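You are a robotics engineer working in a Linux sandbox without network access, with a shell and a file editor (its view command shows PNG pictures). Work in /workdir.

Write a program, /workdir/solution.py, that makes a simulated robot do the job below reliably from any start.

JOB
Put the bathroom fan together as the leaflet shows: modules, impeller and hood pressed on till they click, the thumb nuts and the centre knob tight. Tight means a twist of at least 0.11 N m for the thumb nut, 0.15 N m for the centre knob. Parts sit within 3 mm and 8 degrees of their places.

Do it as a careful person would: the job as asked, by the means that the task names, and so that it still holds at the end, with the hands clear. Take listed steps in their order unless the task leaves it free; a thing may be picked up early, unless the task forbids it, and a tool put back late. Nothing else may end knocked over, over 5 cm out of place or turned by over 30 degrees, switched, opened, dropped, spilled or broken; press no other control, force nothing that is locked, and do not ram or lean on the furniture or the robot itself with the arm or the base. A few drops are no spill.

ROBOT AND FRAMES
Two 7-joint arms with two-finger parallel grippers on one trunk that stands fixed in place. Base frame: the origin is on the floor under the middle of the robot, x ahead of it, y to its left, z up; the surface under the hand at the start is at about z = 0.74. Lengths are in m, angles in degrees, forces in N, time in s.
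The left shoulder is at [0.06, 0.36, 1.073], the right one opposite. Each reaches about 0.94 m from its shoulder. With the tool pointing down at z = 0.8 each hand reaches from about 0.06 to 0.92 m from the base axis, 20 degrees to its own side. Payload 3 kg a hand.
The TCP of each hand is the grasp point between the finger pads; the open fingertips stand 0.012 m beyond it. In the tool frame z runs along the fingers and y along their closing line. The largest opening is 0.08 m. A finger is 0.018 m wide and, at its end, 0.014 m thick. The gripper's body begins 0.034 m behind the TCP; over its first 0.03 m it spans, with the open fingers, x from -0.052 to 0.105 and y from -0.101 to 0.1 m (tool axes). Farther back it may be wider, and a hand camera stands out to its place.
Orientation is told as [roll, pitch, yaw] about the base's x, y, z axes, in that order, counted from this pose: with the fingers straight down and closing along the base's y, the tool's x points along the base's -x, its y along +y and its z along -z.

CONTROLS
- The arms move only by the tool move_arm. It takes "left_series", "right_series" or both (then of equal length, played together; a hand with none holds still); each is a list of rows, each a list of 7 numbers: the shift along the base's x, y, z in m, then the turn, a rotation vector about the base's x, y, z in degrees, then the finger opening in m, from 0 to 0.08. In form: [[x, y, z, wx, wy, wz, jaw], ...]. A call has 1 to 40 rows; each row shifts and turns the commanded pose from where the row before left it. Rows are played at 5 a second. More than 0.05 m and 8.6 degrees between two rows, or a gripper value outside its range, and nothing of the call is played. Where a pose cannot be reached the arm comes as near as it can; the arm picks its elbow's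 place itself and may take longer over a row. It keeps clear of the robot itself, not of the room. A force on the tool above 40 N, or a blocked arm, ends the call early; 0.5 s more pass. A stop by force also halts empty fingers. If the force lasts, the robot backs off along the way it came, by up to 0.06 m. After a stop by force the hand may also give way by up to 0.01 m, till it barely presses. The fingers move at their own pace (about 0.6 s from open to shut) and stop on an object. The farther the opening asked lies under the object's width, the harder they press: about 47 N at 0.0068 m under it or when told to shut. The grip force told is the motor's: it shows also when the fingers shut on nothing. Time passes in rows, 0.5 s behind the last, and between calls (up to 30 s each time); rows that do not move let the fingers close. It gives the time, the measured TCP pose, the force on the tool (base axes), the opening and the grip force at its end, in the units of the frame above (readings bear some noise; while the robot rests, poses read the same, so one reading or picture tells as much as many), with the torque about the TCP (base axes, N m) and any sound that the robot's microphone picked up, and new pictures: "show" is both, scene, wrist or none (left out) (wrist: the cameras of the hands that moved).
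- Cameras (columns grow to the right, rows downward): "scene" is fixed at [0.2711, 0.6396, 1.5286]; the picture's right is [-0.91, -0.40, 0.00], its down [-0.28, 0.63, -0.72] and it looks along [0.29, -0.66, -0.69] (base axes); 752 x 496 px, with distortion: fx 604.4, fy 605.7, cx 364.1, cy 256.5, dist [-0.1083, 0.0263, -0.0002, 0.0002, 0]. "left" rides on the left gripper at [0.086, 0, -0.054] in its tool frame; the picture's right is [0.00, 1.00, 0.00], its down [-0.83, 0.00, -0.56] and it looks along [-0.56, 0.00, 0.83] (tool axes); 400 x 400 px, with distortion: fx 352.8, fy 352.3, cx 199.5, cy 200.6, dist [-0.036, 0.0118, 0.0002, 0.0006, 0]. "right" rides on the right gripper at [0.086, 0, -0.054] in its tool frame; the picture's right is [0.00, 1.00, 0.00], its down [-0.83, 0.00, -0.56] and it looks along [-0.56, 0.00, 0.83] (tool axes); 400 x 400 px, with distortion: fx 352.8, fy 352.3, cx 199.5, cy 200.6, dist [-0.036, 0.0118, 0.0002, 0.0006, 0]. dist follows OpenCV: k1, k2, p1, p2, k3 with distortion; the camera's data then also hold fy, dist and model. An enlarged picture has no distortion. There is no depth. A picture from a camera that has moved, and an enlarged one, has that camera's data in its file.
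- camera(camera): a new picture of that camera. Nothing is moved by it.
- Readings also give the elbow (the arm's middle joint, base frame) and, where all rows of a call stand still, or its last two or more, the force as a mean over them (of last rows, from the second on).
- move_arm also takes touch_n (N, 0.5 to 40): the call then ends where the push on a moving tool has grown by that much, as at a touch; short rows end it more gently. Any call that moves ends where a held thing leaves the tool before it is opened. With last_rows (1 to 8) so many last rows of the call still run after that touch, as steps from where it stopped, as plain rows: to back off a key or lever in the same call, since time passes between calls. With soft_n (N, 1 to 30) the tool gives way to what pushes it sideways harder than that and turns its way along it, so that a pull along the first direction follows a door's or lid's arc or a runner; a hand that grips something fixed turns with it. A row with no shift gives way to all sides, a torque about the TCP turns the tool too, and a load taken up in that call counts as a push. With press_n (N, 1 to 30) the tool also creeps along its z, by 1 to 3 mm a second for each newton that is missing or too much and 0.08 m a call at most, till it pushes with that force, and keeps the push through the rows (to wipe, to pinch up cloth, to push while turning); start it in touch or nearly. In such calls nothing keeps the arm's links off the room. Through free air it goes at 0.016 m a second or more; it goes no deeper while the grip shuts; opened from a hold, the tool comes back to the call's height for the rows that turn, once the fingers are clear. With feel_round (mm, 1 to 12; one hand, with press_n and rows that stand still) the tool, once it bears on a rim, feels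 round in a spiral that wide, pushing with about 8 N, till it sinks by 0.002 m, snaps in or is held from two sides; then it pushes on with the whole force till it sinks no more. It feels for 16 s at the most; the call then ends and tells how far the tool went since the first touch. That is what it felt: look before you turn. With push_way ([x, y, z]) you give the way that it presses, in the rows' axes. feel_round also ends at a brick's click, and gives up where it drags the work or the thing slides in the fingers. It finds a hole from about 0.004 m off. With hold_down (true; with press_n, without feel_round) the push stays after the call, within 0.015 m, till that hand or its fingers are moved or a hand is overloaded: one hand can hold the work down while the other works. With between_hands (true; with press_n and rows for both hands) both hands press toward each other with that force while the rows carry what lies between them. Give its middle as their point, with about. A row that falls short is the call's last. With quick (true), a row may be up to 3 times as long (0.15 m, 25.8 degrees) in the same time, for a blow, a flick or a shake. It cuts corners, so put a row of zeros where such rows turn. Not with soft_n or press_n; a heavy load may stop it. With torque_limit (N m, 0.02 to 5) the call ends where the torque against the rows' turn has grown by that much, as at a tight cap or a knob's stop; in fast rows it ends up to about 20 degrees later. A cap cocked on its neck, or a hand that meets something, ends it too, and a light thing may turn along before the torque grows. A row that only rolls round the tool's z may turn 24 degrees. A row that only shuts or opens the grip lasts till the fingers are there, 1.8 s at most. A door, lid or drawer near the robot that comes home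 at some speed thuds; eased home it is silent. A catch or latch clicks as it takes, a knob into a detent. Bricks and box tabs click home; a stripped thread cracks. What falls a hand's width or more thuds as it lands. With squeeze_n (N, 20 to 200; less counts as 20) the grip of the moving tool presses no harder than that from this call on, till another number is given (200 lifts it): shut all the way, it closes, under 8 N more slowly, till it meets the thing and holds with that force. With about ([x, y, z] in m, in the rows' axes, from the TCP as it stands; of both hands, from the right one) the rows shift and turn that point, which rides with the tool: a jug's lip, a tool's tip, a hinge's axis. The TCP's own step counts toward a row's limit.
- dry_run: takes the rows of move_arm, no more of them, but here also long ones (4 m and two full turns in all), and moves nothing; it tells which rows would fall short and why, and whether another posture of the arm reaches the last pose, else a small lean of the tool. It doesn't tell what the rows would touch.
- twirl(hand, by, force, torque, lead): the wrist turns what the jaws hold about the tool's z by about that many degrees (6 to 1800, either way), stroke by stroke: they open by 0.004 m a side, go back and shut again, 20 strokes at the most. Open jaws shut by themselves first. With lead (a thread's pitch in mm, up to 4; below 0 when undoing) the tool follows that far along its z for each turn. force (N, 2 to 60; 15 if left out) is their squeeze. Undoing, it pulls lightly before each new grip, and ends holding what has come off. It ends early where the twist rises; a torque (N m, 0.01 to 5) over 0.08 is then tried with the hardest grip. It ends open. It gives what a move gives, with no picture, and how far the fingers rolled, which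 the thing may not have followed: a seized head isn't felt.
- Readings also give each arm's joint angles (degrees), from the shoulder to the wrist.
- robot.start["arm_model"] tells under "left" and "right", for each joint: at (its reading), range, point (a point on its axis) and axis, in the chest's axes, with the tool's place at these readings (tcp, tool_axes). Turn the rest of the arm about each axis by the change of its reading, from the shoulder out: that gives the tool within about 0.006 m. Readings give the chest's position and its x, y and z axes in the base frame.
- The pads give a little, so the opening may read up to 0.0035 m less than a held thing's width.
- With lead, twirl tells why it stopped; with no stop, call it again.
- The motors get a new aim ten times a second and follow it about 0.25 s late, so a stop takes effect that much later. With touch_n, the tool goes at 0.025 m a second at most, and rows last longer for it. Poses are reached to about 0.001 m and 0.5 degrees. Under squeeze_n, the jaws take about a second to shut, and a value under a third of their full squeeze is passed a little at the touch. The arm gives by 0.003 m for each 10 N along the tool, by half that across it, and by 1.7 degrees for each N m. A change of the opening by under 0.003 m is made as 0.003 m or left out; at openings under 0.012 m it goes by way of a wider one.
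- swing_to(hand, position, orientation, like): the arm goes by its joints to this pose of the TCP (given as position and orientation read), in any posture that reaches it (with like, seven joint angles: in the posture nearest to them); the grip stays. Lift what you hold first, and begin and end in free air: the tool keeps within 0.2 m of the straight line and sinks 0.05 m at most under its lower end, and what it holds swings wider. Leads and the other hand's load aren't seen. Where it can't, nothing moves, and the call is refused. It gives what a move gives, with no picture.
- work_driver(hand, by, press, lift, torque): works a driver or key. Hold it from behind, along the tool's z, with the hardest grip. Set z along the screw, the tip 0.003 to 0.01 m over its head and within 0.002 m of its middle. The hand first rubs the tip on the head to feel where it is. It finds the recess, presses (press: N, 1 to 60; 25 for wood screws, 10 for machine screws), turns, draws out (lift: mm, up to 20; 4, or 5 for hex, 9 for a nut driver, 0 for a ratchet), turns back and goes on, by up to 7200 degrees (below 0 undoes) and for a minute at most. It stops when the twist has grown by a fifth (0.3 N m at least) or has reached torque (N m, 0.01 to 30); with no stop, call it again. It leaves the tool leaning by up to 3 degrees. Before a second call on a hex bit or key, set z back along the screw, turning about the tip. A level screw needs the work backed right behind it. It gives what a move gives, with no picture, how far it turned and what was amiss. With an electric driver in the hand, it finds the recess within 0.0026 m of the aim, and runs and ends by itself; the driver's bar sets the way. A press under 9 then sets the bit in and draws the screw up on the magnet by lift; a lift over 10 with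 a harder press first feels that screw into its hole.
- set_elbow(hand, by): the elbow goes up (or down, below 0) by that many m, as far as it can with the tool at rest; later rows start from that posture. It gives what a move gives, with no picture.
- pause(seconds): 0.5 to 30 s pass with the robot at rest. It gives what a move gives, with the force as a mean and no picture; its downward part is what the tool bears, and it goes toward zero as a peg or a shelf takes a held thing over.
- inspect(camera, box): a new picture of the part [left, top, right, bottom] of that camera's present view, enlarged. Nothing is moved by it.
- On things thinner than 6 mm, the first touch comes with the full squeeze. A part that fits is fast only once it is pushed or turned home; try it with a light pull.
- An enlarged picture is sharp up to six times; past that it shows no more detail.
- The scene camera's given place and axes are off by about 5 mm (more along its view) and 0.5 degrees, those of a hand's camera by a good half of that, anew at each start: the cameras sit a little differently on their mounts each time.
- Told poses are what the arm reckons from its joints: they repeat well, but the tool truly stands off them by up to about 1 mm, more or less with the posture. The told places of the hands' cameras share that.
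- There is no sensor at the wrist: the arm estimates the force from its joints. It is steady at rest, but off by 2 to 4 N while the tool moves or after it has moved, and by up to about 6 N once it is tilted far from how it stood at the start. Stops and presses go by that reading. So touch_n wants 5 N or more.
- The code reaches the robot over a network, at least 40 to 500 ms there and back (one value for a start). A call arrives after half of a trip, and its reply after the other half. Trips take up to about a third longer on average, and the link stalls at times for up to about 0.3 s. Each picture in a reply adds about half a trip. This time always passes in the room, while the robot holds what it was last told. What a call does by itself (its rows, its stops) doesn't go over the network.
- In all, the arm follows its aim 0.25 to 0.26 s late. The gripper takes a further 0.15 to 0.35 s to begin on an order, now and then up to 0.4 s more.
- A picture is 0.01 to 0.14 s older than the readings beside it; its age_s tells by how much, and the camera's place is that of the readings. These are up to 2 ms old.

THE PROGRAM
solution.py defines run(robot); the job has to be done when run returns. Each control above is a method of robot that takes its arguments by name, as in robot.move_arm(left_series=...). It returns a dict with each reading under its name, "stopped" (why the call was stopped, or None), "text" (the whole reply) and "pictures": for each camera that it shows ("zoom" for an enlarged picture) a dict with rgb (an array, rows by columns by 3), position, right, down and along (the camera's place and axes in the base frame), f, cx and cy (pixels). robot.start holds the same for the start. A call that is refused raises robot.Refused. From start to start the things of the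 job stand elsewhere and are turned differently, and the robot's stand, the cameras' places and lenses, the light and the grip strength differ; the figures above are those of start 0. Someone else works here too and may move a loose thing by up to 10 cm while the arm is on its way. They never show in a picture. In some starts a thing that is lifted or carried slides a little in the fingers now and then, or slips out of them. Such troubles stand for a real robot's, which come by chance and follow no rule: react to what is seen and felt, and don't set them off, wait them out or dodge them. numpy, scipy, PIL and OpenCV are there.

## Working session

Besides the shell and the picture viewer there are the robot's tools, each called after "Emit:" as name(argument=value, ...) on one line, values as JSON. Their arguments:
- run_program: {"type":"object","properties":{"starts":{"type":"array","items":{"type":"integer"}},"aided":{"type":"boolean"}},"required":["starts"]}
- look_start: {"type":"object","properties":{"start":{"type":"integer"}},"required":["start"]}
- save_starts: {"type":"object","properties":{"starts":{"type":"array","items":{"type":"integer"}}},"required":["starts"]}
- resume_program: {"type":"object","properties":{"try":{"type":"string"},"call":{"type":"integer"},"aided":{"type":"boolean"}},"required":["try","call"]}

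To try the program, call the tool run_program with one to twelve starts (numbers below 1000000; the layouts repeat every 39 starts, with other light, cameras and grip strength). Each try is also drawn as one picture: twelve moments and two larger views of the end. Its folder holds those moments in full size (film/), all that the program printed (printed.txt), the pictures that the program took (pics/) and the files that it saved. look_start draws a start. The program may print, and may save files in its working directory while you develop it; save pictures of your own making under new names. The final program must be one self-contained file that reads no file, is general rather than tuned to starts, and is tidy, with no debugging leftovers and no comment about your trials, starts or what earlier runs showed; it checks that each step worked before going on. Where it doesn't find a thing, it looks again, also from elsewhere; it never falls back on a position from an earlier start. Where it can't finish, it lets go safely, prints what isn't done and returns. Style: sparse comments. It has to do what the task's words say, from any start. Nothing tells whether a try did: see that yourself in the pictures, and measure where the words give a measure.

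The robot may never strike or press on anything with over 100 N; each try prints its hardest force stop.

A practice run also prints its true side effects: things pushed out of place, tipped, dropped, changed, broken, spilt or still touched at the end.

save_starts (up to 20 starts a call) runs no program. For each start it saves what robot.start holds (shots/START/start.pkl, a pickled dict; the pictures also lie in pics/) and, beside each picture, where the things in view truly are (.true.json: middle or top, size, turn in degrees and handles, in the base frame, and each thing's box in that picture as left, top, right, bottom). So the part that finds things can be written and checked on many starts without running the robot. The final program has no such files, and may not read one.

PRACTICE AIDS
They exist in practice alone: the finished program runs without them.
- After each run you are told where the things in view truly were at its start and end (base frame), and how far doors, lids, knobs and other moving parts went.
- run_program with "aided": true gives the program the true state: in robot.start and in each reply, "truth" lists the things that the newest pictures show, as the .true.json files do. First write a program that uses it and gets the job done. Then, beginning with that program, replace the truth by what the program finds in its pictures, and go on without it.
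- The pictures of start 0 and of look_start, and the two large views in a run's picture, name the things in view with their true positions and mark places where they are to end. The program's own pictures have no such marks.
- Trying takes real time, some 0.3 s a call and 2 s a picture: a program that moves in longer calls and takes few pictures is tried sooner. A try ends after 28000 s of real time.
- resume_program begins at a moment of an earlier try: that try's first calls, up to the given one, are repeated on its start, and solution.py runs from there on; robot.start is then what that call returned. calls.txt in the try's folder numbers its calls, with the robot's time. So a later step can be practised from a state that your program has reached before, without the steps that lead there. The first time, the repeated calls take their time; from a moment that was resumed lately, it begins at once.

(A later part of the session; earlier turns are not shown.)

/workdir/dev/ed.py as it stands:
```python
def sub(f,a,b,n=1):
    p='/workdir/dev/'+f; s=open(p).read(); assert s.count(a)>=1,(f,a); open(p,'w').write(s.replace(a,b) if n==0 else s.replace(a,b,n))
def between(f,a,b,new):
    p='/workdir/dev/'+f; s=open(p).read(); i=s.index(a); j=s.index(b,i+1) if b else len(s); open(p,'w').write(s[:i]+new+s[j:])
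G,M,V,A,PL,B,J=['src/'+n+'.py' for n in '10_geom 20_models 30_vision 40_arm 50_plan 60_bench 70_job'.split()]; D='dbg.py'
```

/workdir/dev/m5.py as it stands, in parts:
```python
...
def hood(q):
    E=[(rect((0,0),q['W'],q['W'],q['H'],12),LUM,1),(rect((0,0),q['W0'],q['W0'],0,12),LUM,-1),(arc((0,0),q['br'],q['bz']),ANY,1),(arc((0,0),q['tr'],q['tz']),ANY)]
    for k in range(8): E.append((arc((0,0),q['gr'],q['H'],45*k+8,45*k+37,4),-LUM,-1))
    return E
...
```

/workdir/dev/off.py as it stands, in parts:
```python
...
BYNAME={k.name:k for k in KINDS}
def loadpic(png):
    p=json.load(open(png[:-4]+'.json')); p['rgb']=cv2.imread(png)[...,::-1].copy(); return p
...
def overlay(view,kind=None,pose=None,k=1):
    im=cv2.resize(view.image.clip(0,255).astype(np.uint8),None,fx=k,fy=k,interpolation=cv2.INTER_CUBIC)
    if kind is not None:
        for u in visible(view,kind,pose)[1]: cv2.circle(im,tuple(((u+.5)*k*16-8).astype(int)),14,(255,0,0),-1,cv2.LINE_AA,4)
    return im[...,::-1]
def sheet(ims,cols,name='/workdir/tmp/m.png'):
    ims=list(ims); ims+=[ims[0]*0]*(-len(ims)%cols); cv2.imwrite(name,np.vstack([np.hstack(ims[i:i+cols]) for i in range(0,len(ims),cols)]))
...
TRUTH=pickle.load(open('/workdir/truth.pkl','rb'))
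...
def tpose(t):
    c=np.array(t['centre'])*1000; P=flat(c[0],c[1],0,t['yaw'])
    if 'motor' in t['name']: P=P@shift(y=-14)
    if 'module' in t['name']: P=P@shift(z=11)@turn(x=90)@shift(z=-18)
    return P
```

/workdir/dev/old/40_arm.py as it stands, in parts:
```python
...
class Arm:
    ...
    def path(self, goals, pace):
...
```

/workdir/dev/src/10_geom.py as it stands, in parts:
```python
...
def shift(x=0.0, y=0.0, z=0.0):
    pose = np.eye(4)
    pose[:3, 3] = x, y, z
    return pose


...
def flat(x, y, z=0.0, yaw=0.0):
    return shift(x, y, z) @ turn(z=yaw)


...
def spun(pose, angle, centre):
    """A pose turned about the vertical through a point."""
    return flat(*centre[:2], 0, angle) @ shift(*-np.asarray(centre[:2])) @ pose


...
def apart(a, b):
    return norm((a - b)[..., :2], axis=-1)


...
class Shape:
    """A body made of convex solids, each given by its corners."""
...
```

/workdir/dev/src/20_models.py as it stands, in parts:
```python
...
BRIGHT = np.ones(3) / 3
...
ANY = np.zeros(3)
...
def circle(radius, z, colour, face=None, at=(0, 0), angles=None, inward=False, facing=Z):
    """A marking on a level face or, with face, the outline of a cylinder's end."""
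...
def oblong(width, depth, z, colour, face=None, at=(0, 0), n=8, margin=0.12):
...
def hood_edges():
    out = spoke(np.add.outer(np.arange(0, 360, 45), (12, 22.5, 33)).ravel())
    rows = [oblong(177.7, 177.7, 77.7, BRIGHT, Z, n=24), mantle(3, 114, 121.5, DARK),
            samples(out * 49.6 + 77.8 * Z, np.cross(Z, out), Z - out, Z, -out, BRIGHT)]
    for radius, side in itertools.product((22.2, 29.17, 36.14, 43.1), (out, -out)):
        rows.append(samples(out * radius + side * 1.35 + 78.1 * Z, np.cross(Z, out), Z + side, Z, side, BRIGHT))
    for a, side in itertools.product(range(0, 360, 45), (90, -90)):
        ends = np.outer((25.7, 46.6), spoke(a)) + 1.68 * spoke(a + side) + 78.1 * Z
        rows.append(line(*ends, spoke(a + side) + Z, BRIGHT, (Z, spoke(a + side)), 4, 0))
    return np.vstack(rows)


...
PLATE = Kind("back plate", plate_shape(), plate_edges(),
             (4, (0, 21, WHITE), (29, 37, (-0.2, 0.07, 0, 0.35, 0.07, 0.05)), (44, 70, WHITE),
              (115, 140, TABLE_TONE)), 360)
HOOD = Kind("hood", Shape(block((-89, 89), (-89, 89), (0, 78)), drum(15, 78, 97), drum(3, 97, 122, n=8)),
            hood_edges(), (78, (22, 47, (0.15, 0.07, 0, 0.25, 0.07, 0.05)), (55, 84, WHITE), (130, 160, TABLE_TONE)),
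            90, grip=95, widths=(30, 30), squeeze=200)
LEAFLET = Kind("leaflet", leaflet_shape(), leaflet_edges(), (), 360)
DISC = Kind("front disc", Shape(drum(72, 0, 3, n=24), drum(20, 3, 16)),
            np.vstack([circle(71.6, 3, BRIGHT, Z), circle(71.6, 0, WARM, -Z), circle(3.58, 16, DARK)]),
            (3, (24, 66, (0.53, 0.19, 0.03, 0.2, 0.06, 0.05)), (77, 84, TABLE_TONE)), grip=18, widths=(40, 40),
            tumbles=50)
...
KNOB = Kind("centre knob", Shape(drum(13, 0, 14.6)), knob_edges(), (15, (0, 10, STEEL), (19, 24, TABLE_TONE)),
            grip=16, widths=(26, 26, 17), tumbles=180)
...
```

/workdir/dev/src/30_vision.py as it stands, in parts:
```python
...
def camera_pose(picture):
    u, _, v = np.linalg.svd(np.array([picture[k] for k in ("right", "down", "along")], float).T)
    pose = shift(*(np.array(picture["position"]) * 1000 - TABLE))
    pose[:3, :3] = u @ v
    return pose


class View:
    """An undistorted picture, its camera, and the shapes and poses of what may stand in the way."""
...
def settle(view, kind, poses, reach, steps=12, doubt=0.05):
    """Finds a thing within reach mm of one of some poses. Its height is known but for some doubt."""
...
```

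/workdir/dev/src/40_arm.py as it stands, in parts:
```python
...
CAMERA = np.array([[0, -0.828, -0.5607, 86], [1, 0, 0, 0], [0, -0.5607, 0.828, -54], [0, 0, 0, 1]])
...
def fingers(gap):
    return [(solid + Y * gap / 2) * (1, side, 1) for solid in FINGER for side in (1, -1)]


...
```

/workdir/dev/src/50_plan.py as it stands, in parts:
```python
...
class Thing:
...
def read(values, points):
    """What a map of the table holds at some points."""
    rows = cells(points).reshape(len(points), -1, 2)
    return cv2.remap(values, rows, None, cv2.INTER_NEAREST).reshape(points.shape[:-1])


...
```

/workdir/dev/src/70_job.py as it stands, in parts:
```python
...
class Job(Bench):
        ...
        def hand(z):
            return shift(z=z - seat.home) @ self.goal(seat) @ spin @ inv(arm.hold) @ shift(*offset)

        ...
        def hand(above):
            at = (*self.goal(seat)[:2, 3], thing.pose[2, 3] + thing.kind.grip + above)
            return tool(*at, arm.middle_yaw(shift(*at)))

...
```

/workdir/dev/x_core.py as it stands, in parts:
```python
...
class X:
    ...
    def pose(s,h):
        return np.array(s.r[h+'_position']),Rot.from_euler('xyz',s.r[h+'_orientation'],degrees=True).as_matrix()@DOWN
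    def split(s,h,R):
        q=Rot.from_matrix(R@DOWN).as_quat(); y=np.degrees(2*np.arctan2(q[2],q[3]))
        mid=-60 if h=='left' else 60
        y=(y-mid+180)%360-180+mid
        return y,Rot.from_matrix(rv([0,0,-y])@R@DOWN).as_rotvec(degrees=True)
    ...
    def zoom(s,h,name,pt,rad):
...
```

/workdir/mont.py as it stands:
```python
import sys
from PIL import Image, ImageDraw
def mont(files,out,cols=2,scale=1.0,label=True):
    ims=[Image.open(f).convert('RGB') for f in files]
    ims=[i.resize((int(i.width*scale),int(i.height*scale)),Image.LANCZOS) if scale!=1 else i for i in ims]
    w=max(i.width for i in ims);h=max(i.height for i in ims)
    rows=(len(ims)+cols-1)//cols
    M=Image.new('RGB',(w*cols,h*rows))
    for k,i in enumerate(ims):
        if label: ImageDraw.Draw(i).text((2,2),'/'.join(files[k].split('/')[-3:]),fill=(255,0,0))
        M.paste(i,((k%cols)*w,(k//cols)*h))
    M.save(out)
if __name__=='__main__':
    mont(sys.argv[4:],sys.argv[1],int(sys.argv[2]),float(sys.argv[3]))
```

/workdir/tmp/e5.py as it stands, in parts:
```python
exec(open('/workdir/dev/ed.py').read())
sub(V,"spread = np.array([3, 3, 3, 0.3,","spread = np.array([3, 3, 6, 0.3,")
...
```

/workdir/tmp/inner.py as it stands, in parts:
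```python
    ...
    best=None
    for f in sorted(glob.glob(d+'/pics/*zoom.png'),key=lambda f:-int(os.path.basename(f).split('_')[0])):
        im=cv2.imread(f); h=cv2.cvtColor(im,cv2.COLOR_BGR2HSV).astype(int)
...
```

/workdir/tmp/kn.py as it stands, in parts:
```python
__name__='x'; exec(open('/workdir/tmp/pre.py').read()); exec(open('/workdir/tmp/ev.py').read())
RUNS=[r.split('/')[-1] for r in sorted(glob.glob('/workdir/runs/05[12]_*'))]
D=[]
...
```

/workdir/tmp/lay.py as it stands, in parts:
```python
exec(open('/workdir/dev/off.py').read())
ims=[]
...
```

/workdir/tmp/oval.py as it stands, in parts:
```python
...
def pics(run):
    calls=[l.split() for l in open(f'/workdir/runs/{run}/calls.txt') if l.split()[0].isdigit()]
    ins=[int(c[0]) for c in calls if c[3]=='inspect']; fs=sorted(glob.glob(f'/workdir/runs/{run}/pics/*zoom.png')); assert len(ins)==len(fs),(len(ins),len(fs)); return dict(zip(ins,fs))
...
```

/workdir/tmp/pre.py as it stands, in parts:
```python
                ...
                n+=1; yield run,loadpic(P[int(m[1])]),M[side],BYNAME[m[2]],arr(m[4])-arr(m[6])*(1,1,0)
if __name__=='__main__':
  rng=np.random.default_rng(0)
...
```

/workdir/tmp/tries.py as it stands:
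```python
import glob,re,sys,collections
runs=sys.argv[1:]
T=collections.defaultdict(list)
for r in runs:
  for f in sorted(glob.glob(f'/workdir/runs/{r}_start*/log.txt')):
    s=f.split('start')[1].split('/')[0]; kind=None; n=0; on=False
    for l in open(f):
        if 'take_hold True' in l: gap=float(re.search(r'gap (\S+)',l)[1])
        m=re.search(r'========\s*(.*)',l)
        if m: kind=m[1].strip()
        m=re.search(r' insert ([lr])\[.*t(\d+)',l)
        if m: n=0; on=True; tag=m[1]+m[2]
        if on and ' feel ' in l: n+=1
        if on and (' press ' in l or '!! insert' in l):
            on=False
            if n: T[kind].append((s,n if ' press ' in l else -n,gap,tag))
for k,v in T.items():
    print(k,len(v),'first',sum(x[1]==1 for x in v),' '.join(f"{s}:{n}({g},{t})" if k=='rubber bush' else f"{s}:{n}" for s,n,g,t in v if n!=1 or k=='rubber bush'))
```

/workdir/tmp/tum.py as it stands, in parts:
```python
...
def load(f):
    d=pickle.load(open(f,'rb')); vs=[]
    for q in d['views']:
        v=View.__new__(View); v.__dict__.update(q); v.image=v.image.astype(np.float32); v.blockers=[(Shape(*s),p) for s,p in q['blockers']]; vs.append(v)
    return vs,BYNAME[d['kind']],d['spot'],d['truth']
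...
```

View /workdir/tmp/m.png

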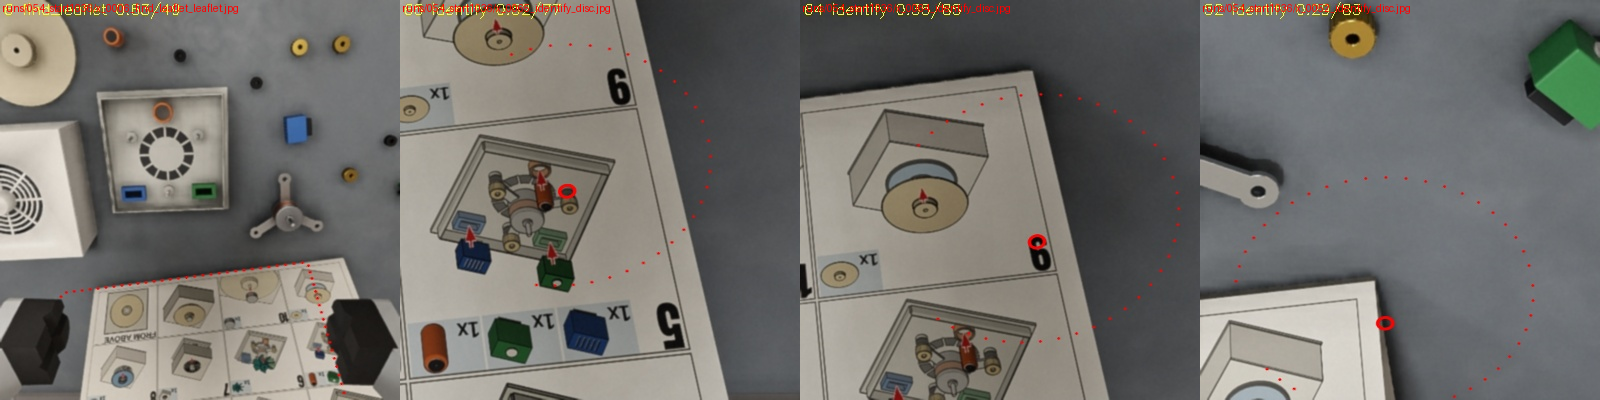

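```bash
cd /workdir; cat > tmp/idst.py <<'E'
import glob,re,collections,numpy as np
T=collections.defaultdict(lambda:([],[]))
for f in sorted(glob.glob('/workdir/runs/04[5-9]_*/log.txt')+glob.glob('/workdir/runs/05*/log.txt')):
    surv=True
    for l in open(f):
        if '========' in l: surv=False
        m=re.search(r'#(\d+)\s+identify (.*?) (\d\.\d\d)/(\d+) .*err\[(.*?)\] tilt(\d+)',l)
        if m and surv:
            e=np.array(m[5].split(),float); T[m[2]][int(np.hypot(*e[:2])>7)].append((float(m[3]),int(m[4]),f.split('/')[3].replace('_start','/')+'#'+m[1],round(float(np.hypot(*e[:2])))))
for k,(t,f) in T.items():
    print(k,len(t),len(f)); print('   true low',sorted(t)[:7]); print('   false high',sorted([x for x in f if x[1]>20])[::-1][:6])
E
python3 tmp/idst.py; python3 tmp/tries.py 054; grep -h "ERR knob" runs/054_*/log.txt | cut -c1-150 | head -30
```

```text
back plate 41 8
   true low [(0.48, 331, '051/129#109', 5), (0.49, 331, '051/129#4', 5), (0.53, 345, '047/124#4', 6), (0.58, 276, '051/129#10', 4), (0.6, 283, '051/129#115', 4), (0.73, 342, '047/127#4', 3), (0.82, 344, '047/149#4', 2)]
   false high [(1.0, 326, '054/1015#4', 7), (0.26, 280, '051/129#110', 254), (0.25, 279, '051/129#5', 255), (0.22, 335, '054/1047#10', 494), (0.14, 293, '054/1047#11', 244), (0.14, 264, '054/1021#4', 279)]
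hood 86 372
   true low [(0.36, 182, '051/129#57', 7), (0.37, 215, '051/129#11', 2), (0.37, 215, '051/129#116', 2), (0.39, 183, '051/129#15', 7), (0.4, 190, '051/129#77', 5), (0.4, 191, '051/129#85', 3), (0.41, 195, '051/129#61', 2)]
   false high [(0.64, 126, '047/124#5', 11), (0.43, 184, '051/129#120', 7), (0.37, 166, '051/129#6', 8), (0.36, 165, '051/129#111', 8), (0.28, 174, '046/102#6', 386), (0.27, 208, '052/178#6', 294)]
impeller 39 0
   true low [(0.79, 73, '052/172#29', 1), (0.8, 74, '051/123#30', 1), (0.81, 73, '054/1030#33', 2), (0.82, 73, '046/101#28', 0), (0.82, 74, '047/143#32', 1), (0.83, 76, '052/178#33', 0), (0.84, 73, '047/144#28', 1)]
   false high []
humidity module 38 2
   true low [(0.53, 60, '054/1026#32', 7), (0.69, 104, '051/129#184', 1), (0.72, 112, '051/131#31', 1), (0.74, 113, '054/1024#30', 2), (0.74, 120, '054/1015#32', 0), (0.76, 112, '052/178#35', 1), (0.78, 113, '047/127#29', 1)]
   false high [(0.53, 95, '046/101#29', 9), (0.49, 95, '047/144#30', 9)]
capacitor 39 9
   true low [(0.97, 116, '051/126#33', 1), (0.98, 126, '047/128#52', 3), (1.0, 110, '052/175#32', 1), (1.0, 116, '046/102#34', 0), (1.0, 116, '046/103#33', 2), (1.0, 116, '047/124#30', 2), (1.0, 116, '047/127#42', 0)]
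   false high [(0.21, 126, '054/1030#36', 301), (0.19, 32, '052/178#36', 335), (0.13, 116, '047/151#44', 270), (0.12, 116, '054/1036#54', 316), (0.1, 126, '047/143#35', 413), (0.1, 116, '052/178#52', 321)]
thumb nut 121 0
   true low [(0.33, 85, '046/101#32', 1), (0.42, 83, '046/101#31', 1), (0.56, 87, '054/1018#33', 1), (0.59, 82, '047/155#39', 1), (0.59, 83, '047/151#68', 1), (0.59, 87, '047/153#34', 1), (0.61, 82, '054/1017#34', 1)]
   false high []
rubber bush 118 67
   true low [(0.39, 28, '052/178#41', 2), (0.89, 56, '047/149#46', 2), (0.92, 24, '047/155#52', 2), (0.92, 37, '047/155#40', 2), (0.93, 56, '047/130#37', 2), (0.95, 56, '054/1024#34', 1), (0.95, 56, '054/1027#36', 2)]
   false high [(0.44, 25, '051/117#48', 147), (0.41, 32, '047/143#39', 230), (0.33, 30, '054/1047#91', 672), (0.31, 42, '051/129#157', 199), (0.3, 56, '054/1036#41', 144), (0.29, 45, '052/172#37', 222)]
motor 39 22
   true low [(0.88, 173, '051/123#40', 0), (0.89, 168, '046/103#40', 1), (0.89, 168, '047/144#36', 1), (0.89, 168, '051/129#160', 1), (0.89, 204, '052/171#40', 1), (0.89, 204, '054/1039#39', 2), (0.9, 121, '051/117#39', 1)]
   false high [(0.29, 165, '047/153#39', 11), (0.28, 166, '047/153#47', 11), (0.18, 210, '054/1036#44', 62), (0.15, 155, '046/102#41', 361), (0.14, 112, '047/153#40', 311), (0.13, 207, '052/178#44', 46)]
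centre knob 41 330
   true low [(0.26, 108, '054/1039#72', 1), (0.45, 71, '052/174#71', 1), (0.59, 68, '046/101#73', 2), (0.61, 72, '051/117#92', 0), (0.61, 114, '054/1047#85', 0), (0.62, 78, '046/102#76', 0), (0.65, 72, '047/130#73', 1)]
   false high [(0.43, 21, '047/155#59', 765), (0.39, 23, '047/155#58', 795), (0.3, 33, '052/174#59', 1159), (0.28, 29, '047/143#59', 382), (0.27, 52, '051/126#58', 1202), (0.25, 99, '054/1036#59', 514)]
front disc 52 103
   true low [(0.75, 20, '051/123#46', 2), (0.77, 73, '047/139#74', 1), (0.77, 96, '054/1047#66', 1), (0.79, 96, '047/128#64', 3), (0.79, 96, '052/174#65', 2), (0.8, 96, '054/1026#74', 2), (0.81, 96, '052/172#76', 2)]
   false high [(0.52, 77, '054/1036#65', 655), (0.42, 78, '054/1030#59', 792), (0.41, 74, '054/1030#58', 701), (0.37, 84, '047/139#58', 626), (0.35, 85, '054/1036#64', 624), (0.32, 77, '054/1021#32', 570)]
timer module 38 1
   true low [(0.68, 100, '054/1015#31', 1), (0.69, 105, '047/143#33', 1), (0.7, 113, '047/153#31', 1), (0.72, 120, '047/128#74', 1), (0.74, 112, '051/126#31', 1), (0.76, 112, '054/1021#34', 1), (0.77, 112, '047/147#30', 2)]
   false high [(0.52, 92, '047/127#28', 9)]
filter mat 39 0
   true low [(0.72, 123, '054/1033#73', 2), (0.75, 124, '052/174#70', 3), (0.77, 122, '052/171#75', 3), (0.79, 129, '051/123#66', 1), (0.8, 123, '052/175#76', 3), (0.8, 123, '054/1021#77', 3), (0.81, 123, '054/1027#73', 1)]
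   false high []
rubber bush 33 first 22 1015:1(13.7,l0) 1015:1(12.9,l0) 1015:2(13.3,l0) 1017:1(13.0,l0) 1017:1(13.0,l0) 1017:1(12.3,l5) 1018:1(13.2,l5) 1018:1(13.4,l0) 1018:8(13.2,l0) 1021:2(12.6,r0) 1021:6(13.6,l10) 1021:6(13.3,l5) 1024:1(13.0,l0) 1024:2(12.5,l15) 1024:1(13.0,l15) 1026:1(12.6,r0) 1026:2(12.9,r0) 1026:1(12.6,l0) 1027:1(13.1,l0) 1027:1(12.8,l0) 1027:5(13.1,r0) 1030:1(12.5,l5) 1030:2(13.3,l0) 1030:4(12.9,r0) 1033:1(13.1,l0) 1033:1(12.9,r10) 1033:1(12.9,l10) 1039:1(13.3,l0) 1039:1(12.9,l0) 1039:1(13.3,l10) 1047:1(13.0,l0) 1047:1(13.0,l0) 1047:6(12.6,l0)
motor 11 first 11 
thumb nut 33 first 29 1015:2 1021:2 1039:7 1047:2
humidity module 11 first 10 1033:2
timer module 11 first 10 1017:2
capacitor 11 first 10 1047:2
impeller 11 first 10 1015:7
hood 11 first 11 
filter mat 11 first 11 
front disc 11 first 10 1024:2
centre knob 11 first 8 1024:3 1026:3 1027:5
1331.1 #542    see_load True ERR knob prior[ 1.8 -0.4 -0.2] raw[ 2.3  0.2 -7.6] used[ 1.3  0.2 -1.1] hold [ 0.6  0.6 16.2] gap 24.8
1246.7 #490    see_load True ERR knob prior[ 0.9  0.2 -2.2] raw[ 2.1  0.2 -9.1] used[ 0.9  0.5 -2.2] hold [-0.2  0.3 15.8] gap 24.6
1372.9 #601    see_load False ERR knob prior[-0.7 -0.  -1.2] raw[ 1.5 -0.4 -6.8] used[-0.7 -0.  -1.1] hold [ 8.   0.  16.7] gap 24.8
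1680.3 #648    see_load True ERR knob prior[-0.7 -0.1 -1.8] raw[ 0.2 -0.5 -7.9] used[-0.6 -0.5 -1.6] hold [-0.3 -0.5 15.9] gap 24.8
1463.2 #602    see_load True ERR knob prior[ 1.4 -0.4 -1.2] raw[ 0.9  0.3 -7.5] used[ 1.2  0.3 -1.3] hold [ 0.5  0.6 16.2] gap 24.8
1469.5 #607    see_load True ERR knob prior[ 0.7  0.6 -2.4] raw[ 0.4  0.7 -8.6] used[ 0.5  0.7 -2.2] hold [ 0.5  0.8 16.2] gap 24.8
1475.8 #612    see_load True ERR knob prior[ 0.3  0.8 -1.3] raw[ 0.2  0.7 -7.8] used[ 0.3  0.8 -1.3] hold [ 0.5  0.8 16.3] gap 24.8
1590.1 #562    see_load True ERR knob prior[-6.9 -1.8 -1.1] raw[-5.8 -2.4 -8.5] used[-7.2 -1.2 -1.3] hold [ 0.6  0.7 16.4] gap 24.8
1597.9 #567    see_load True ERR knob prior[-4.9 -0.3 -1.7] raw[-5.2 -0.1 -8.2] used[-5.  -0.2 -1.8] hold [ 0.7  0.8 16.4] gap 24.8
1613.7 #576    see_load True ERR knob prior[ 0.3  0.1 -1.1] raw[-0.   0.7 -7.8] used[ 0.3  0.2 -1.1] hold [ 0.7  0.9 16.4] gap 24.8
1386.2 #582    see_load True ERR knob prior[-0.1 -1.6 -2.3] raw[-0.6 -1.7 -9. ] used[ 0.2 -1.  -2. ] hold [ 3.9  0.6 17.1] gap 24.6
1392.2 #587    see_load True ERR knob prior[ 0.5 -0.1 -1.4] raw[ 2.4  0.6 -8.2] used[ 0.7  0.2 -1.2] hold [ 3.7  1.  16.9] gap 24.6
1398.2 #592    see_load True ERR knob prior[ 0.3 -0.8 -1.1] raw[-2.   0.1 -7. ] used[ 0.4 -0.6 -1. ] hold [ 3.5  1.1 16.9] gap 24.6
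1404.0 #597    see_load True ERR knob prior[ 0.3 -0.5 -0.9] raw[ 1.3 -0.1 -7.5] used[ 0.4 -0.4 -0.8] hold [ 3.4  1.2 16.8] gap 24.6
1409.8 #602    see_load True ERR knob prior[ 0.6  0.5 -1.5] raw[ 2.   1.  -8.7] used[ 0.6  0.5 -1.5] hold [ 3.4  1.3 16.8] gap 24.6
1503.3 #650    see_load True ERR knob prior[-0.8 -0.8 -1.7] raw[-2.  -0.7 -6.7] used[-0.5 -0.7 -1.6] hold [-0.4  0.  15.7] gap 25.0
1353.3 #584    see_load True ERR knob prior[ 0.1 -0.4 -2.1] raw[ 0.9 -0.4 -8. ] used[ 0.3  0.2 -1.9] hold [-0.   0.5 16. ] gap 25.1
1382.8 #536    see_load True ERR knob prior[ 0.7 -1.8 -1.3] raw[ 2.5 -1.  -8.6] used[ 0.4 -0.5 -1.7] hold [ 0.   1.3 16.3] gap 24.8
1345.6 #628    see_load True ERR knob prior[-0.2  0.5 -1.8] raw[-0.5  0.1 -6.7] used[ 0.2  0.3 -1.5] hold [-0.6 -0.3 16. ] gap 24.8
```

```bash
cd /workdir; d=runs/054_start1026; awk '/======== centre knob/{p=1} p' $d/log.txt | cut -c1-170 | head -40; ls $d | grep -E "x_05(5|6|7).*hood" | tr '\n' ' '; grep -h -A12 "insert" runs/054_*/log.txt | grep -c xxxx; for f in runs/054_*/log.txt runs/047_*/log.txt; do awk -v f=$f '/======== centre knob/{p=1} p&&/see hood/{printf "%s %s%s%s | ", $5,$(NF-3),$(NF-2),$(NF-1)} END{print ""}' $f | cut -c1-260; done
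```

```text
1572.5 #555  install ======== centre knob
1572.5 #555   take_hold centre knob r[ 475.9 -420.    16. ] y40 t0 cost 1
1579.4 #557    see centre knob 0.71/108 [ 475.2 -421.2    0. ] y0 l0 err[-0.8  0.8 -1.7] tilt0
1584.8 #559   take_hold True hold [ 0.3  0.1 16.2] gap 24.8 J[-12  23   2 150  -7   8 -44]
1584.8 #559   insert r[579.8   2.9 132.7] y80 t0
1590.1 #561     see hood 0.76/41 [580.5  10.9   4.6] y-6 l0 err[0.5 8.8 0.6] tilt0
1590.1 #561    locate True J[ 18  28  18 108 -12  46 -37]
1590.1 #562    see_load centre knob 0.77/92 [579.    2.7 146.1] y39 l2 err[-0.1  0.5 -0.6] tilt0
1590.1 #562    see_load True ERR knob prior[-6.9 -1.8 -1.1] raw[-5.8 -2.4 -8.5] used[-7.2 -1.2 -1.3] hold [ 0.6  0.7 16.4] gap 24.8
1596.0 #564    feel True off[0.  0.2] z 142.2 part 125.8 F[ 0.6 -1.9 -2.3] gap 24.8
1597.9 #566     see hood 0.76/38 [580.1   8.4   4.6] y-6 l0 err[0.1 6.3 0.6] tilt0
1597.9 #566    locate True J[ 18  28  18 107 -12  47 -36]
1597.9 #567    see_load centre knob 0.84/92 [580.2  10.5 146.7] y40 l1 err[-0.8  0.4 -1. ] tilt1
1597.9 #567    see_load True ERR knob prior[-4.9 -0.3 -1.7] raw[-5.2 -0.1 -8.2] used[-5.  -0.2 -1.8] hold [ 0.7  0.8 16.4] gap 24.8
1603.8 #569    feel True off[-0.1  0.3] z 142.0 part 125.6 F[ 0.8 -1.7 -1.5] gap 24.8
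1605.8 #571     see hood 0.74/39 [580.5  10.    4.6] y-6 l0 err[0.5 7.9 0.6] tilt0
1609.8 #573     see hood 0.99/69 [579.9   2.7   4.6] y-6 l0 err[-0.1  0.7  0.6] tilt0
1609.8 #573    locate False J[  9   1  18 119  -1  60 -48]
1613.7 #575     see hood 0.82/40 [579.9   3.4   4.6] y-6 l0 err[-0.1  1.3  0.6] tilt0
1613.7 #575    locate True J[ 17  28  19 108 -12  46 -37]
1613.7 #576    see_load centre knob 0.78/92 [580.6   1.5 147.4] y39 l0 err[-0.5  0.5 -0.3] tilt3
1613.7 #576    see_load True ERR knob prior[ 0.3  0.1 -1.1] raw[-0.   0.7 -7.8] used[ 0.3  0.2 -1.1] hold [ 0.7  0.9 16.4] gap 24.8
1619.5 #578    feel True off[-0.4  0.3] z 138.3 part 121.9 F[-0.5 -0.2  0.9] gap 24.8
1622.9 #581    press z 138.2 part 121.8 F[ 0.1 -0.5  9.9] gap 24.8 False
1627.0 #585     see hood 1.00/61 [579.8   2.3   4.6] y-6 l0 err[-0.2  0.2  0.6] tilt0
1627.0 #585    locate True J[ 17  24  20 107 -11  50 -38]
1627.0 #586   sits centre knob 0.90/108 [579.4   1.5 124. ] y39 l0 err[-0.6 -0.5  0.3] tilt0
1627.0 #586   sits True
1639.8 #589    see hood 0.98/56 [579.7   3.2   4.6] y-6 l0 err[-0.3  1.1  0.6] tilt0
1639.8 #589   locate True J[  0  30  37 108 -24  50 -30]
1714.5 #593   twirl (800, 0.06) (800.0, False) [579.7   2.8 164.4] y-96 None gap 38.8
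1716.8 #595    see hood 0.98/54 [579.9   4.    4.6] y-6 l0 err[-0.1  0.9  0.6] tilt0
1716.8 #595   locate True J[ 10  27  26 108 -15  48 -35]
1786.9 #599   twirl (800, 0.06) (421.0, False) [579.    3.2 163.8] y-93 None gap 39.1
1789.4 #601    see hood 0.98/56 [579.3   4.3   4.6] y-6 l0 err[0.3 1.3 0.6] tilt0
1789.4 #601   locate True J[ 12  26  24 108 -14  48 -36]
1861.8 #605   twirl (800, 0.06) (720.0, False) [579.3   5.2 161.7] y-103 None gap 39.1
1864.7 #607    see hood 1.00/51 [579.1   6.5   4.6] y-7 l0 err[0.1 0.4 0.6] tilt0
1864.7 #607   locate True J[ 13  26  23 109 -14  47 -36]
1906.5 #611   twirl (800, 0.06) (184.0, True) [578.7   5.5 161.1] y-90  gap 39.8
x_0554_see_hood.jpg x_0561_see_hood.jpg x_0566_see_hood.jpg x_0571_see_hood.jpg x_0573_see_hood.jpg x_0575_see_hood.jpg 0
0.81/43 err[-0.4-0.70.4] | 0.97/63 err[-0.80.60.4] | 0.91/58 err[-0.81.0.4] | 0.90/61 err[-1.11.0.4] | 0.91/54 err[-0.80.70.4] | 0.87/53 err[-1.10.60.4] | 0.90/68 err[-1.10.80.4] | 
0.82/33 err[-1.0.50.4] | 1.00/58 err[-1.0.80.4] | 0.98/55 err[-0.21.90.4] | 0.98/56 err[-0.41.90.4] | 0.96/56 err[-0.51.80.4] | 0.98/54 err[-0.1.50.4] | 0.98/54 err[-0.21.60.4] | 0.97/67 err[-0.21.0.4] | 
0.45/20 err[0.11.40.9] | 0.92/71 err[-1.0.10.9] | 0.58/12 err[-0.9-1.0.9] | 0.96/27 err[-0.9-1.70.9] | 0.73/51 err[-0.60.20.9] | 1.00/41 err[-1.90.40.9] | 0.67/55 err[-0.4-0.20.9] | 0.76/54 err[-0.3-0.10.9] | 0.87/54 err[-0.80.70.9] | 0.77/48 err[-0.3-0.0.9] |
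0.79/39 0.8-0.10.1] | 0.97/61 1.1-0.20.1] | 0.98/45 1.-0.30.1] | 0.98/43 0.3-0.60.1] | 0.97/40 1.4-0.50.1] | 0.98/41 1.3-0.30.1] | 0.95/42 0.9-0.50.1] | 0.95/41 0.6-0.10.1] | 0.98/63 0.5-0.90.1] | 
0.82/38 err[-0.1-0.60.3] | 0.76/42 err[-0.2-0.50.3] | 0.79/42 err[-0.1-0.60.3] | 0.97/68 err[-0.5-0.0.3] | 0.97/60 err[-0.2-0.10.3] | 0.97/59 err[-0.3-0.30.3] | 0.97/59 0.-0.60.3] | 0.97/60 err[-0.60.10.3] | 0.97/59 err[0.20.20.3] | 0.89/64 err[-0.70.40.3] | 
0.76/41 err[0.58.80.6] | 0.76/38 err[0.16.30.6] | 0.74/39 err[0.57.90.6] | 0.99/69 err[-0.10.70.6] | 0.82/40 err[-0.11.30.6] | 1.00/61 err[-0.20.20.6] | 0.98/56 err[-0.31.10.6] | 0.98/54 err[-0.10.90.6] | 0.98/56 err[0.31.30.6] | 1.00/51 err[0.10.40.6] | 0.96/
0.74/19 err[0.0.40.4] | 0.94/49 err[0.20.20.4] | 0.82/22 err[-0.50.20.4] | 0.78/23 err[-0.5-0.10.4] | 0.75/24 err[-0.30.10.4] | 0.78/23 err[-0.4-0.10.4] | 0.78/23 err[-0.10.30.4] | 0.96/27 err[-0.90.50.4] | 0.95/57 err[-0.40.70.4] | 0.96/54 err[-0.30.20.4] | 0
0.92/49 err[-0.10.50.3] | 0.98/62 err[-0.20.0.4] | 0.96/54 err[-0.2-0.20.3] | 0.96/55 err[0.20.20.3] | 0.98/51 err[-0.0.40.3] | 0.94/54 err[0.50.70.4] | 0.96/52 err[0.10.30.3] | 0.96/71 0.2-0.0.3] | 
0.69/48 err[0.40.40.6] | 0.90/52 err[0.10.70.6] | 0.63/41 err[0.30.50.6] | 0.98/63 err[0.30.20.6] | 0.96/57 err[0.20.30.6] | 0.96/54 err[-0.10.50.6] | 0.98/52 err[0.40.50.6] | 0.96/55 err[-0.21.0.6] | 0.98/52 err[-0.30.90.6] | 0.90/68 err[-0.60.70.6] | 

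0.91/35 err[-1.71.40.3] | 0.97/58 err[-1.60.90.3] | 0.93/54 err[-1.0.70.3] | 0.96/49 err[-0.91.60.3] | 0.98/46 err[-0.40.90.3] | 0.95/41 err[-0.91.40.3] | 0.93/46 err[-0.71.80.3] | 0.98/58 err[-0.61.70.3] | 
0.63/30 err[0.60.10.6] | 0.99/73 err[-0.4-0.60.6] | 0.62/32 0.3-0.60.6] | 0.70/60 0.5-0.10.6] | 0.94/69 err[-0.-1.10.6] | 0.98/43 err[-0.2-1.30.6] | 1.00/43 err[-0.7-0.70.6] | 1.00/41 0.4-1.20.6] | 1.00/40 err[-0.6-1.0.6] | 1.00/41 err[-0.2-1.20.6] | 0.91/67 e
1.00/39 err[-0.10.20.1] | 0.97/61 err[-1.0.20.1] | 0.75/51 err[-1.41.40.1] | 1.00/47 err[-0.30.40.1] | 0.78/49 err[-1.51.40.1] | 0.92/52 err[-1.31.10.1] | 0.73/49 err[-0.71.40.1] | 1.00/48 err[0.50.20.1] | 0.67/45 err[-0.81.10.1] | 0.67/46 err[-1.11.40.1] | 1.
0.93/14 err[-0.5-0.7-0.1] | 0.98/58 -1.1-0.] | 0.98/42 -0.9-0.] | 0.95/41 -1.1-0.] | 0.97/37 -0.3-0.] | 0.94/36 -0.3-0.] | 0.96/56 -0.5-0.] | 
0.90/20 0.7-0.60.5] | 0.79/24 0.8-0.40.5] | 0.91/22 0.7-0.50.5] | 0.77/22 0.9-0.60.5] | 0.91/22 0.7-0.60.5] | 0.98/63 1.1-1.20.5] | 0.94/51 0.9-1.10.5] | 1.00/46 0.8-0.70.5] | 1.00/45 1.2-1.20.5] | 0.98/45 0.9-0.60.5] | 1.00/44 1.7-1.10.5] | 0.88/64 1.3-0.90.5
0.85/13 err[-0.1-1.0.5] | 0.82/11 err[-0.2-1.20.5] | 0.90/41 0.3-0.10.5] | 0.92/12 0.2-1.0.5] | 0.82/11 err[-0.4-1.70.5] | 0.90/41 0.3-0.50.5] | 0.82/11 err[-0.2-1.80.5] | 0.95/40 0.1-0.50.5] | 0.93/28 err[-0.1-0.70.5] | 0.92/26 0.2-0.70.5] | 0.96/26 0.1-0.60.
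1.00/30 err[0.70.40.5] | 1.00/31 err[0.60.60.5] | 1.00/30 err[0.80.10.5] | 1.00/30 err[0.60.30.5] | 1.00/30 err[0.90.40.5] | 1.00/31 err[1.0.30.4] | 1.00/30 err[1.0.50.5] | 0.98/62 1.2-0.30.5] | 0.81/58 0.6-0.80.5] | 0.86/57 1.-0.60.5] | 0.95/58 0.8-1.0.5] | 0

0.88/26 err[-0.1-0.0.4] | 0.98/57 err[-0.2-0.10.4] | 0.91/44 err[0.50.60.4] | 0.93/43 err[0.91.10.4] | 0.91/45 err[0.90.60.4] | 0.93/40 err[0.60.60.4] | 0.81/43 err[1.20.80.4] | 1.00/56 err[1.10.50.4] | 
0.96/23 err[-1.1-0.80.5] | 0.97/68 err[-0.4-0.80.5] | 0.96/52 err[-0.1-0.90.5] | 0.92/61 err[-1.3-0.60.5] | 0.89/63 err[-1.1-0.70.5] | 0.98/51 err[-1.1-0.90.5] | 1.00/50 err[-0.8-0.70.5] | 0.90/62 err[-0.5-0.20.5] | 
0.89/36 1.-1.0.4] | 0.99/68 0.8-0.70.5] | 0.97/58 0.9-0.60.5] | 0.97/58 0.7-1.10.4] | 0.93/57 0.8-0.30.4] | 0.98/55 0.8-0.60.4] | 0.98/56 0.9-0.90.4] | 0.90/69 0.6-0.10.5] | 
0.89/28 err[-0.3-0.50.3] | 0.97/65 err[-0.2-0.40.3] | 0.98/42 err[-0.40.60.3] | 0.95/38 err[-0.71.50.3] | 0.95/37 err[-0.60.90.3] | 1.00/35 err[-0.60.90.3] | 0.97/60 err[0.40.60.3] | 
1.00/26 err[-0.6-0.70.7] | 0.92/64 err[-0.60.0.7] | 0.96/46 err[-0.7-0.10.7] | 0.95/37 0.1-0.90.7] | 1.00/39 0.-0.70.7] | 0.98/44 err[-1.-0.30.7] | 1.00/40 err[-0.4-0.60.7] | 0.98/42 err[-0.5-0.70.7] | 0.89/62 err[-0.7-0.20.7] | 
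1.00/32 -0.80.] | 0.97/61 -0.70.] | 0.94/54 -0.50.] | 0.98/51 -0.90.] | 0.98/51 -0.40.] | 1.00/48 -0.10.] | 0.98/49 -0.70.] | 0.92/66 -0.80.] | 
```

```bash
cd /workdir; d=runs/054_start1026; python3 mont.py tmp/m.png 4 1 $d/x_0554_see_hood.jpg $d/x_0561_see_hood.jpg $d/x_0573_see_hood.jpg $d/x_0575_see_hood.jpg $(ls runs/054_start1018/x_06[45]*_see_hood.jpg | head -3) $(ls runs/054_start1027/x_05[89]*_see_hood.jpg | head -1)
```

```text
(no output)
```

View /workdir/tmp/m.png

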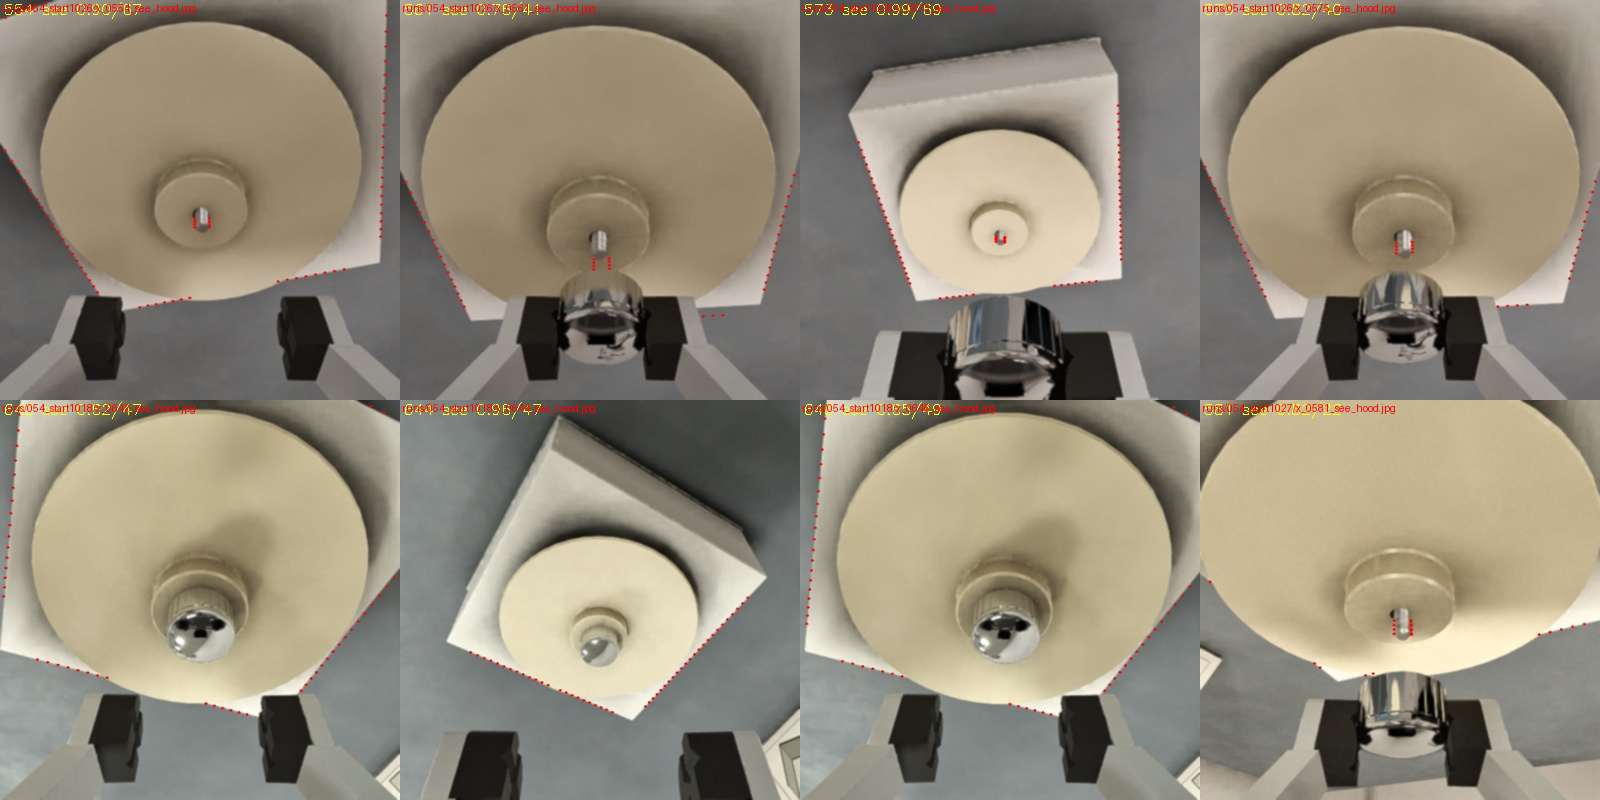

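```bash
cd /workdir; cat > tmp/hd.py <<'E'
exec(open('/workdir/dev/off.py').read())
import re
def pics(d):
    fs=sorted(glob.glob(d+'/pics/*zoom.png'),key=lambda f:int(os.path.basename(f).split('_')[0]))
    ns=[int(l.split()[0]) for l in open(d+'/calls.txt') if l.strip().endswith('inspect')]
    return dict(zip(ns,fs)) if len(ns)==len(fs) else {}
C=[]
for d in sorted(glob.glob('/workdir/runs/054_*')+glob.glob('/workdir/runs/047_*')):
    P=pics(d); st=None; load=False
    for l in open(d+'/log.txt'):
        if '======== centre knob' in l: st=pickle.load(open(f"{d}/state_{re.search(r'#(\d+)',l)[1]}.pkl",'rb'))
        if not st or not P: continue
        if m:=re.search(r'take_hold centre knob ([lr])',l): side=int(m[1]=='r')
        if 'take_hold True' in l: load=True
        if ' press ' in l: break
        m=re.search(r'#(\d+)\s+see hood (\S+) \[(.*?)\] y(\S+) .*err\[(.*?)\]',l)
        if m and load:
            est,err=np.array(m[3].split(),float),np.array(m[5].split(),float)
            C.append((d[-8:]+'#'+m[1],P[int(m[1])],st,side,est-err,float(m[4])))
print(len(C))
def test(edges,withdisc):
    out=[]
    for tag,f,st,side,true,yaw in C:
        T=[Thing(BYNAME[n],p,m) for n,p,m in st['things']]; hood=[t for t in T if t.kind is HOOD][0]; disc=[t for t in T if t.kind is DISC][0]
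        pic=loadpic(f); hand=camera_pose(pic)@inv(CAMERA)
        v=View(pic,st['arms'][side][0],[(t.kind.shape,t.pose) for t in T if t is not hood and t.mounted]+[(Shape(*fingers(25)),hand),(KNOB.shape,shift(*hand[:3,3]-16*Z))])
        e=edges
        if withdisc:
            rel=inv(hood.pose)@disc.pose; de=withdisc@rel[:3,:3].T; de[:,0]+=rel[:3,3]; de[:,5]=withdisc[:,5]; e=np.vstack([e,de])
        k=replace(HOOD,edges=e)
        r=settle(v,k,[spun(hood.pose,a,hood.middle) for a in range(-6,7,3)],6)
        out.append((norm((r.pose[:3,3]-true)[:2]),r.support,r.seen,tag))
    e=np.array([o[0] for o in out]); s=np.array([o[1] for o in out])
    print(f"err med {np.median(e):.2f} p90 {np.percentile(e,90):.2f} max {e.max():.1f}  support med {np.median(s):.2f} min {s.min():.2f} <.75: {(s<.75).sum()} seen min {min(o[2] for o in out)}", [f"{o[3]} {o[0]:.1f} {o[1]:.2f}" for o in sorted(out)[::-1][:4]])
if __name__=='__main__':
    rest=HOOD.edges[96:]
    test(HOOD.edges,None)
    for n,mg in((30,0.02),(40,0.015)):
        test(np.vstack([oblong(177.7,177.7,77.7,BRIGHT,Z,n=n,margin=mg),rest]),None)
E
sed -i 's/if withdisc:/if withdisc is not None:/' tmp/hd.py; cat >> tmp/hd.py <<'E'
    E2=np.vstack([oblong(177.7,177.7,77.7,BRIGHT,Z,n=30,margin=0.02),rest])
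    test(E2,DISC.edges[:96]); test(E2,DISC.edges[:48]); test(E2,circle(71.6,3,ANY,Z))
E
python3 tmp/hd.py; grep -h "sits front disc" runs/054_*/log.txt | cut -c1-110
```

```text
29
err med 0.65 p90 3.01 max 8.8  support med 0.78 min 0.45 <.75: 10 seen min 12 ['tart1026#561 8.8 0.76', 'tart1026#571 8.0 0.74', 'tart1026#566 6.0 0.76', 'tart1039#535 2.3 0.91']
err med 0.63 p90 1.20 max 2.2  support med 0.83 min 0.65 <.75: 4 seen min 21 ['tart1039#535 2.2 0.94', 'tart1018#600 1.4 0.81', 'tart1018#596 1.3 0.76', 'tart1026#575 1.2 0.84']
err med 0.61 p90 1.21 max 2.2  support med 0.83 min 0.71 <.75: 4 seen min 24 ['tart1039#535 2.2 0.95', 'tart1018#600 1.4 0.79', 'tart1018#596 1.3 0.71', 'tart1026#575 1.2 0.88']
err med 0.57 p90 1.24 max 2.2  support med 0.78 min 0.64 <.75: 9 seen min 44 ['tart1039#535 2.2 0.81', 'tart1018#600 1.5 0.77', 'tart1018#596 1.4 0.75', 'tart1047#627 1.2 0.69']
err med 0.60 p90 1.32 max 2.2  support med 0.77 min 0.61 <.75: 12 seen min 44 ['tart1039#535 2.2 0.80', 'tart1018#600 1.5 0.77', 'tart1018#596 1.4 0.75', 'tart1047#627 1.3 0.63']
err med 0.60 p90 1.34 max 2.2  support med 0.84 min 0.59 <.75: 3 seen min 44 ['tart1039#535 2.2 0.89', 'tart1018#600 1.5 0.86', 'tart1018#596 1.4 0.82', 'tart1047#627 1.3 0.68']
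1317.4 #535   sits front disc 0.49/84 [581.6  13.   99.1] y21 l0 err[-0.4 -0.1 -0.9] tilt0
1231.3 #483   sits front disc 0.65/82 [623.3  75.  100.1] y13 l0 err[-0.7  1.   0.1] tilt0
1352.4 #590   sits front disc 0.61/80 [689.2  65.  100.4] y-1 l0 err[-0.8 -1.   0.4] tilt0
1662.7 #641   sits front disc 0.73/81 [700.6  -7.5  99.8] y9 l0 err[ 0.6 -0.5 -0.2] tilt0
1445.8 #595   sits front disc 0.61/83 [675.4 -32.   99.8] y33 l0 err[-0.7 -0.1 -0.2] tilt0
1572.5 #555   sits front disc 0.63/83 [579.9   2.5  99.8] y9 l0 err[-0.1  0.5 -0.2] tilt0
1364.0 #571   sits front disc 0.60/82 [595.5 -85.3 100.1] y29 l0 err[-0.5 -0.3  0.1] tilt0
1488.4 #643   sits front disc 0.64/83 [655.8 -65.7  99.9] y23 l0 err[-0.2  0.3 -0.1] tilt0
1333.3 #573   sits front disc 0.65/83 [672.1 -15.5  99.7] y17 l0 err[ 0.1  0.4 -0.3] tilt0
1366.3 #529   sits front disc 0.61/82 [638.  105.3  99.9] y8 l0 err[-2.   0.2 -0.1] tilt0
1320.2 #616   sits front disc 0.57/83 [573.8  -2.4 100.1] y105 l0 err[-0.2 -1.4  0.1] tilt0
```

```bash
cd /workdir/dev; python3 - <<'E'
exec(open('/workdir/dev/ed.py').read())
sub(M,"oblong(177.7, 177.7, 77.7, BRIGHT, Z, n=24)","oblong(177.7, 177.7, 77.7, BRIGHT, Z, n=32, margin=0.02)")
E
cd /workdir; cat > tmp/lf.py <<'E'
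exec(open('/workdir/dev/off.py').read())
import re
C=[]
for d in sorted(glob.glob('/workdir/runs/05[34]_*')+glob.glob('/workdir/runs/047_*')+glob.glob('/workdir/runs/05[12]_*')):
    f=sorted(glob.glob(d+'/pics/*zoom.png'),key=lambda f:int(os.path.basename(f).split('_')[0]))[0]
    s=int(d.split('start')[1])%39
    if s in [c[0] for c in C]: continue
    P=tpose([t for t in TRUTH[s] if 'plate' in t['name']][0]); C.append((s,f,P))
def mk(f,P):
    pic=loadpic(f); hand=camera_pose(pic)@inv(CAMERA)
    return View(pic,np.eye(4),[(PLATE.shape,P),(Shape(*fingers(80)),hand)])
def old(view,P):
    return settle(view,LEAFLET,[flat(*P[:2,3]+(290,0),0,a) for a in range(-24,25,6)],170)
def new(view,P):
    f=old(view,P)
    along=[f.pose@shift(y=y) for y in range(-200,201,10)]
    return settle(view,LEAFLET,along,12,3)
if __name__=='__main__':
    ims=[]
    for s,f,P in sorted(C):
        v=mk(f,P); a=old(v,P); t0=time.time(); b=new(v,P)
        print(s,f"{a.support:.2f}/{a.seen} -> {b.support:.2f}/{b.seen} moved {apart(a.pose[:3,3],b.pose[:3,3]):.0f} {(b.pose-P)[:2,3].round()} {time.time()-t0:.1f}s")
        im=overlay(v,LEAFLET,b.pose)[200:].copy(); cv2.putText(im,f"{s} {b.support:.2f}",(3,16),0,.6,(0,255,255),2); ims.append(cv2.resize(im,None,fx=.8,fy=.8,interpolation=cv2.INTER_AREA))
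    sheet(ims,5)
E
python3 tmp/lf.py
```

```text
Traceback (most recent call last):
  File "/workdir/tmp/lf.py", line 5, in <module>
    f=sorted(glob.glob(d+'/pics/*zoom.png'),key=lambda f:int(os.path.basename(f).split('_')[0]))[0]
      ~~~~~~~~~~~~~~~~~~~~~~~~~~~~~~~~~~~~~~~~~~~~~~~~~~~~~~~~~~~~~~~~~~~~~~~~~~~~~~~~~~~~~~~~~~^^^
IndexError: list index out of range
```

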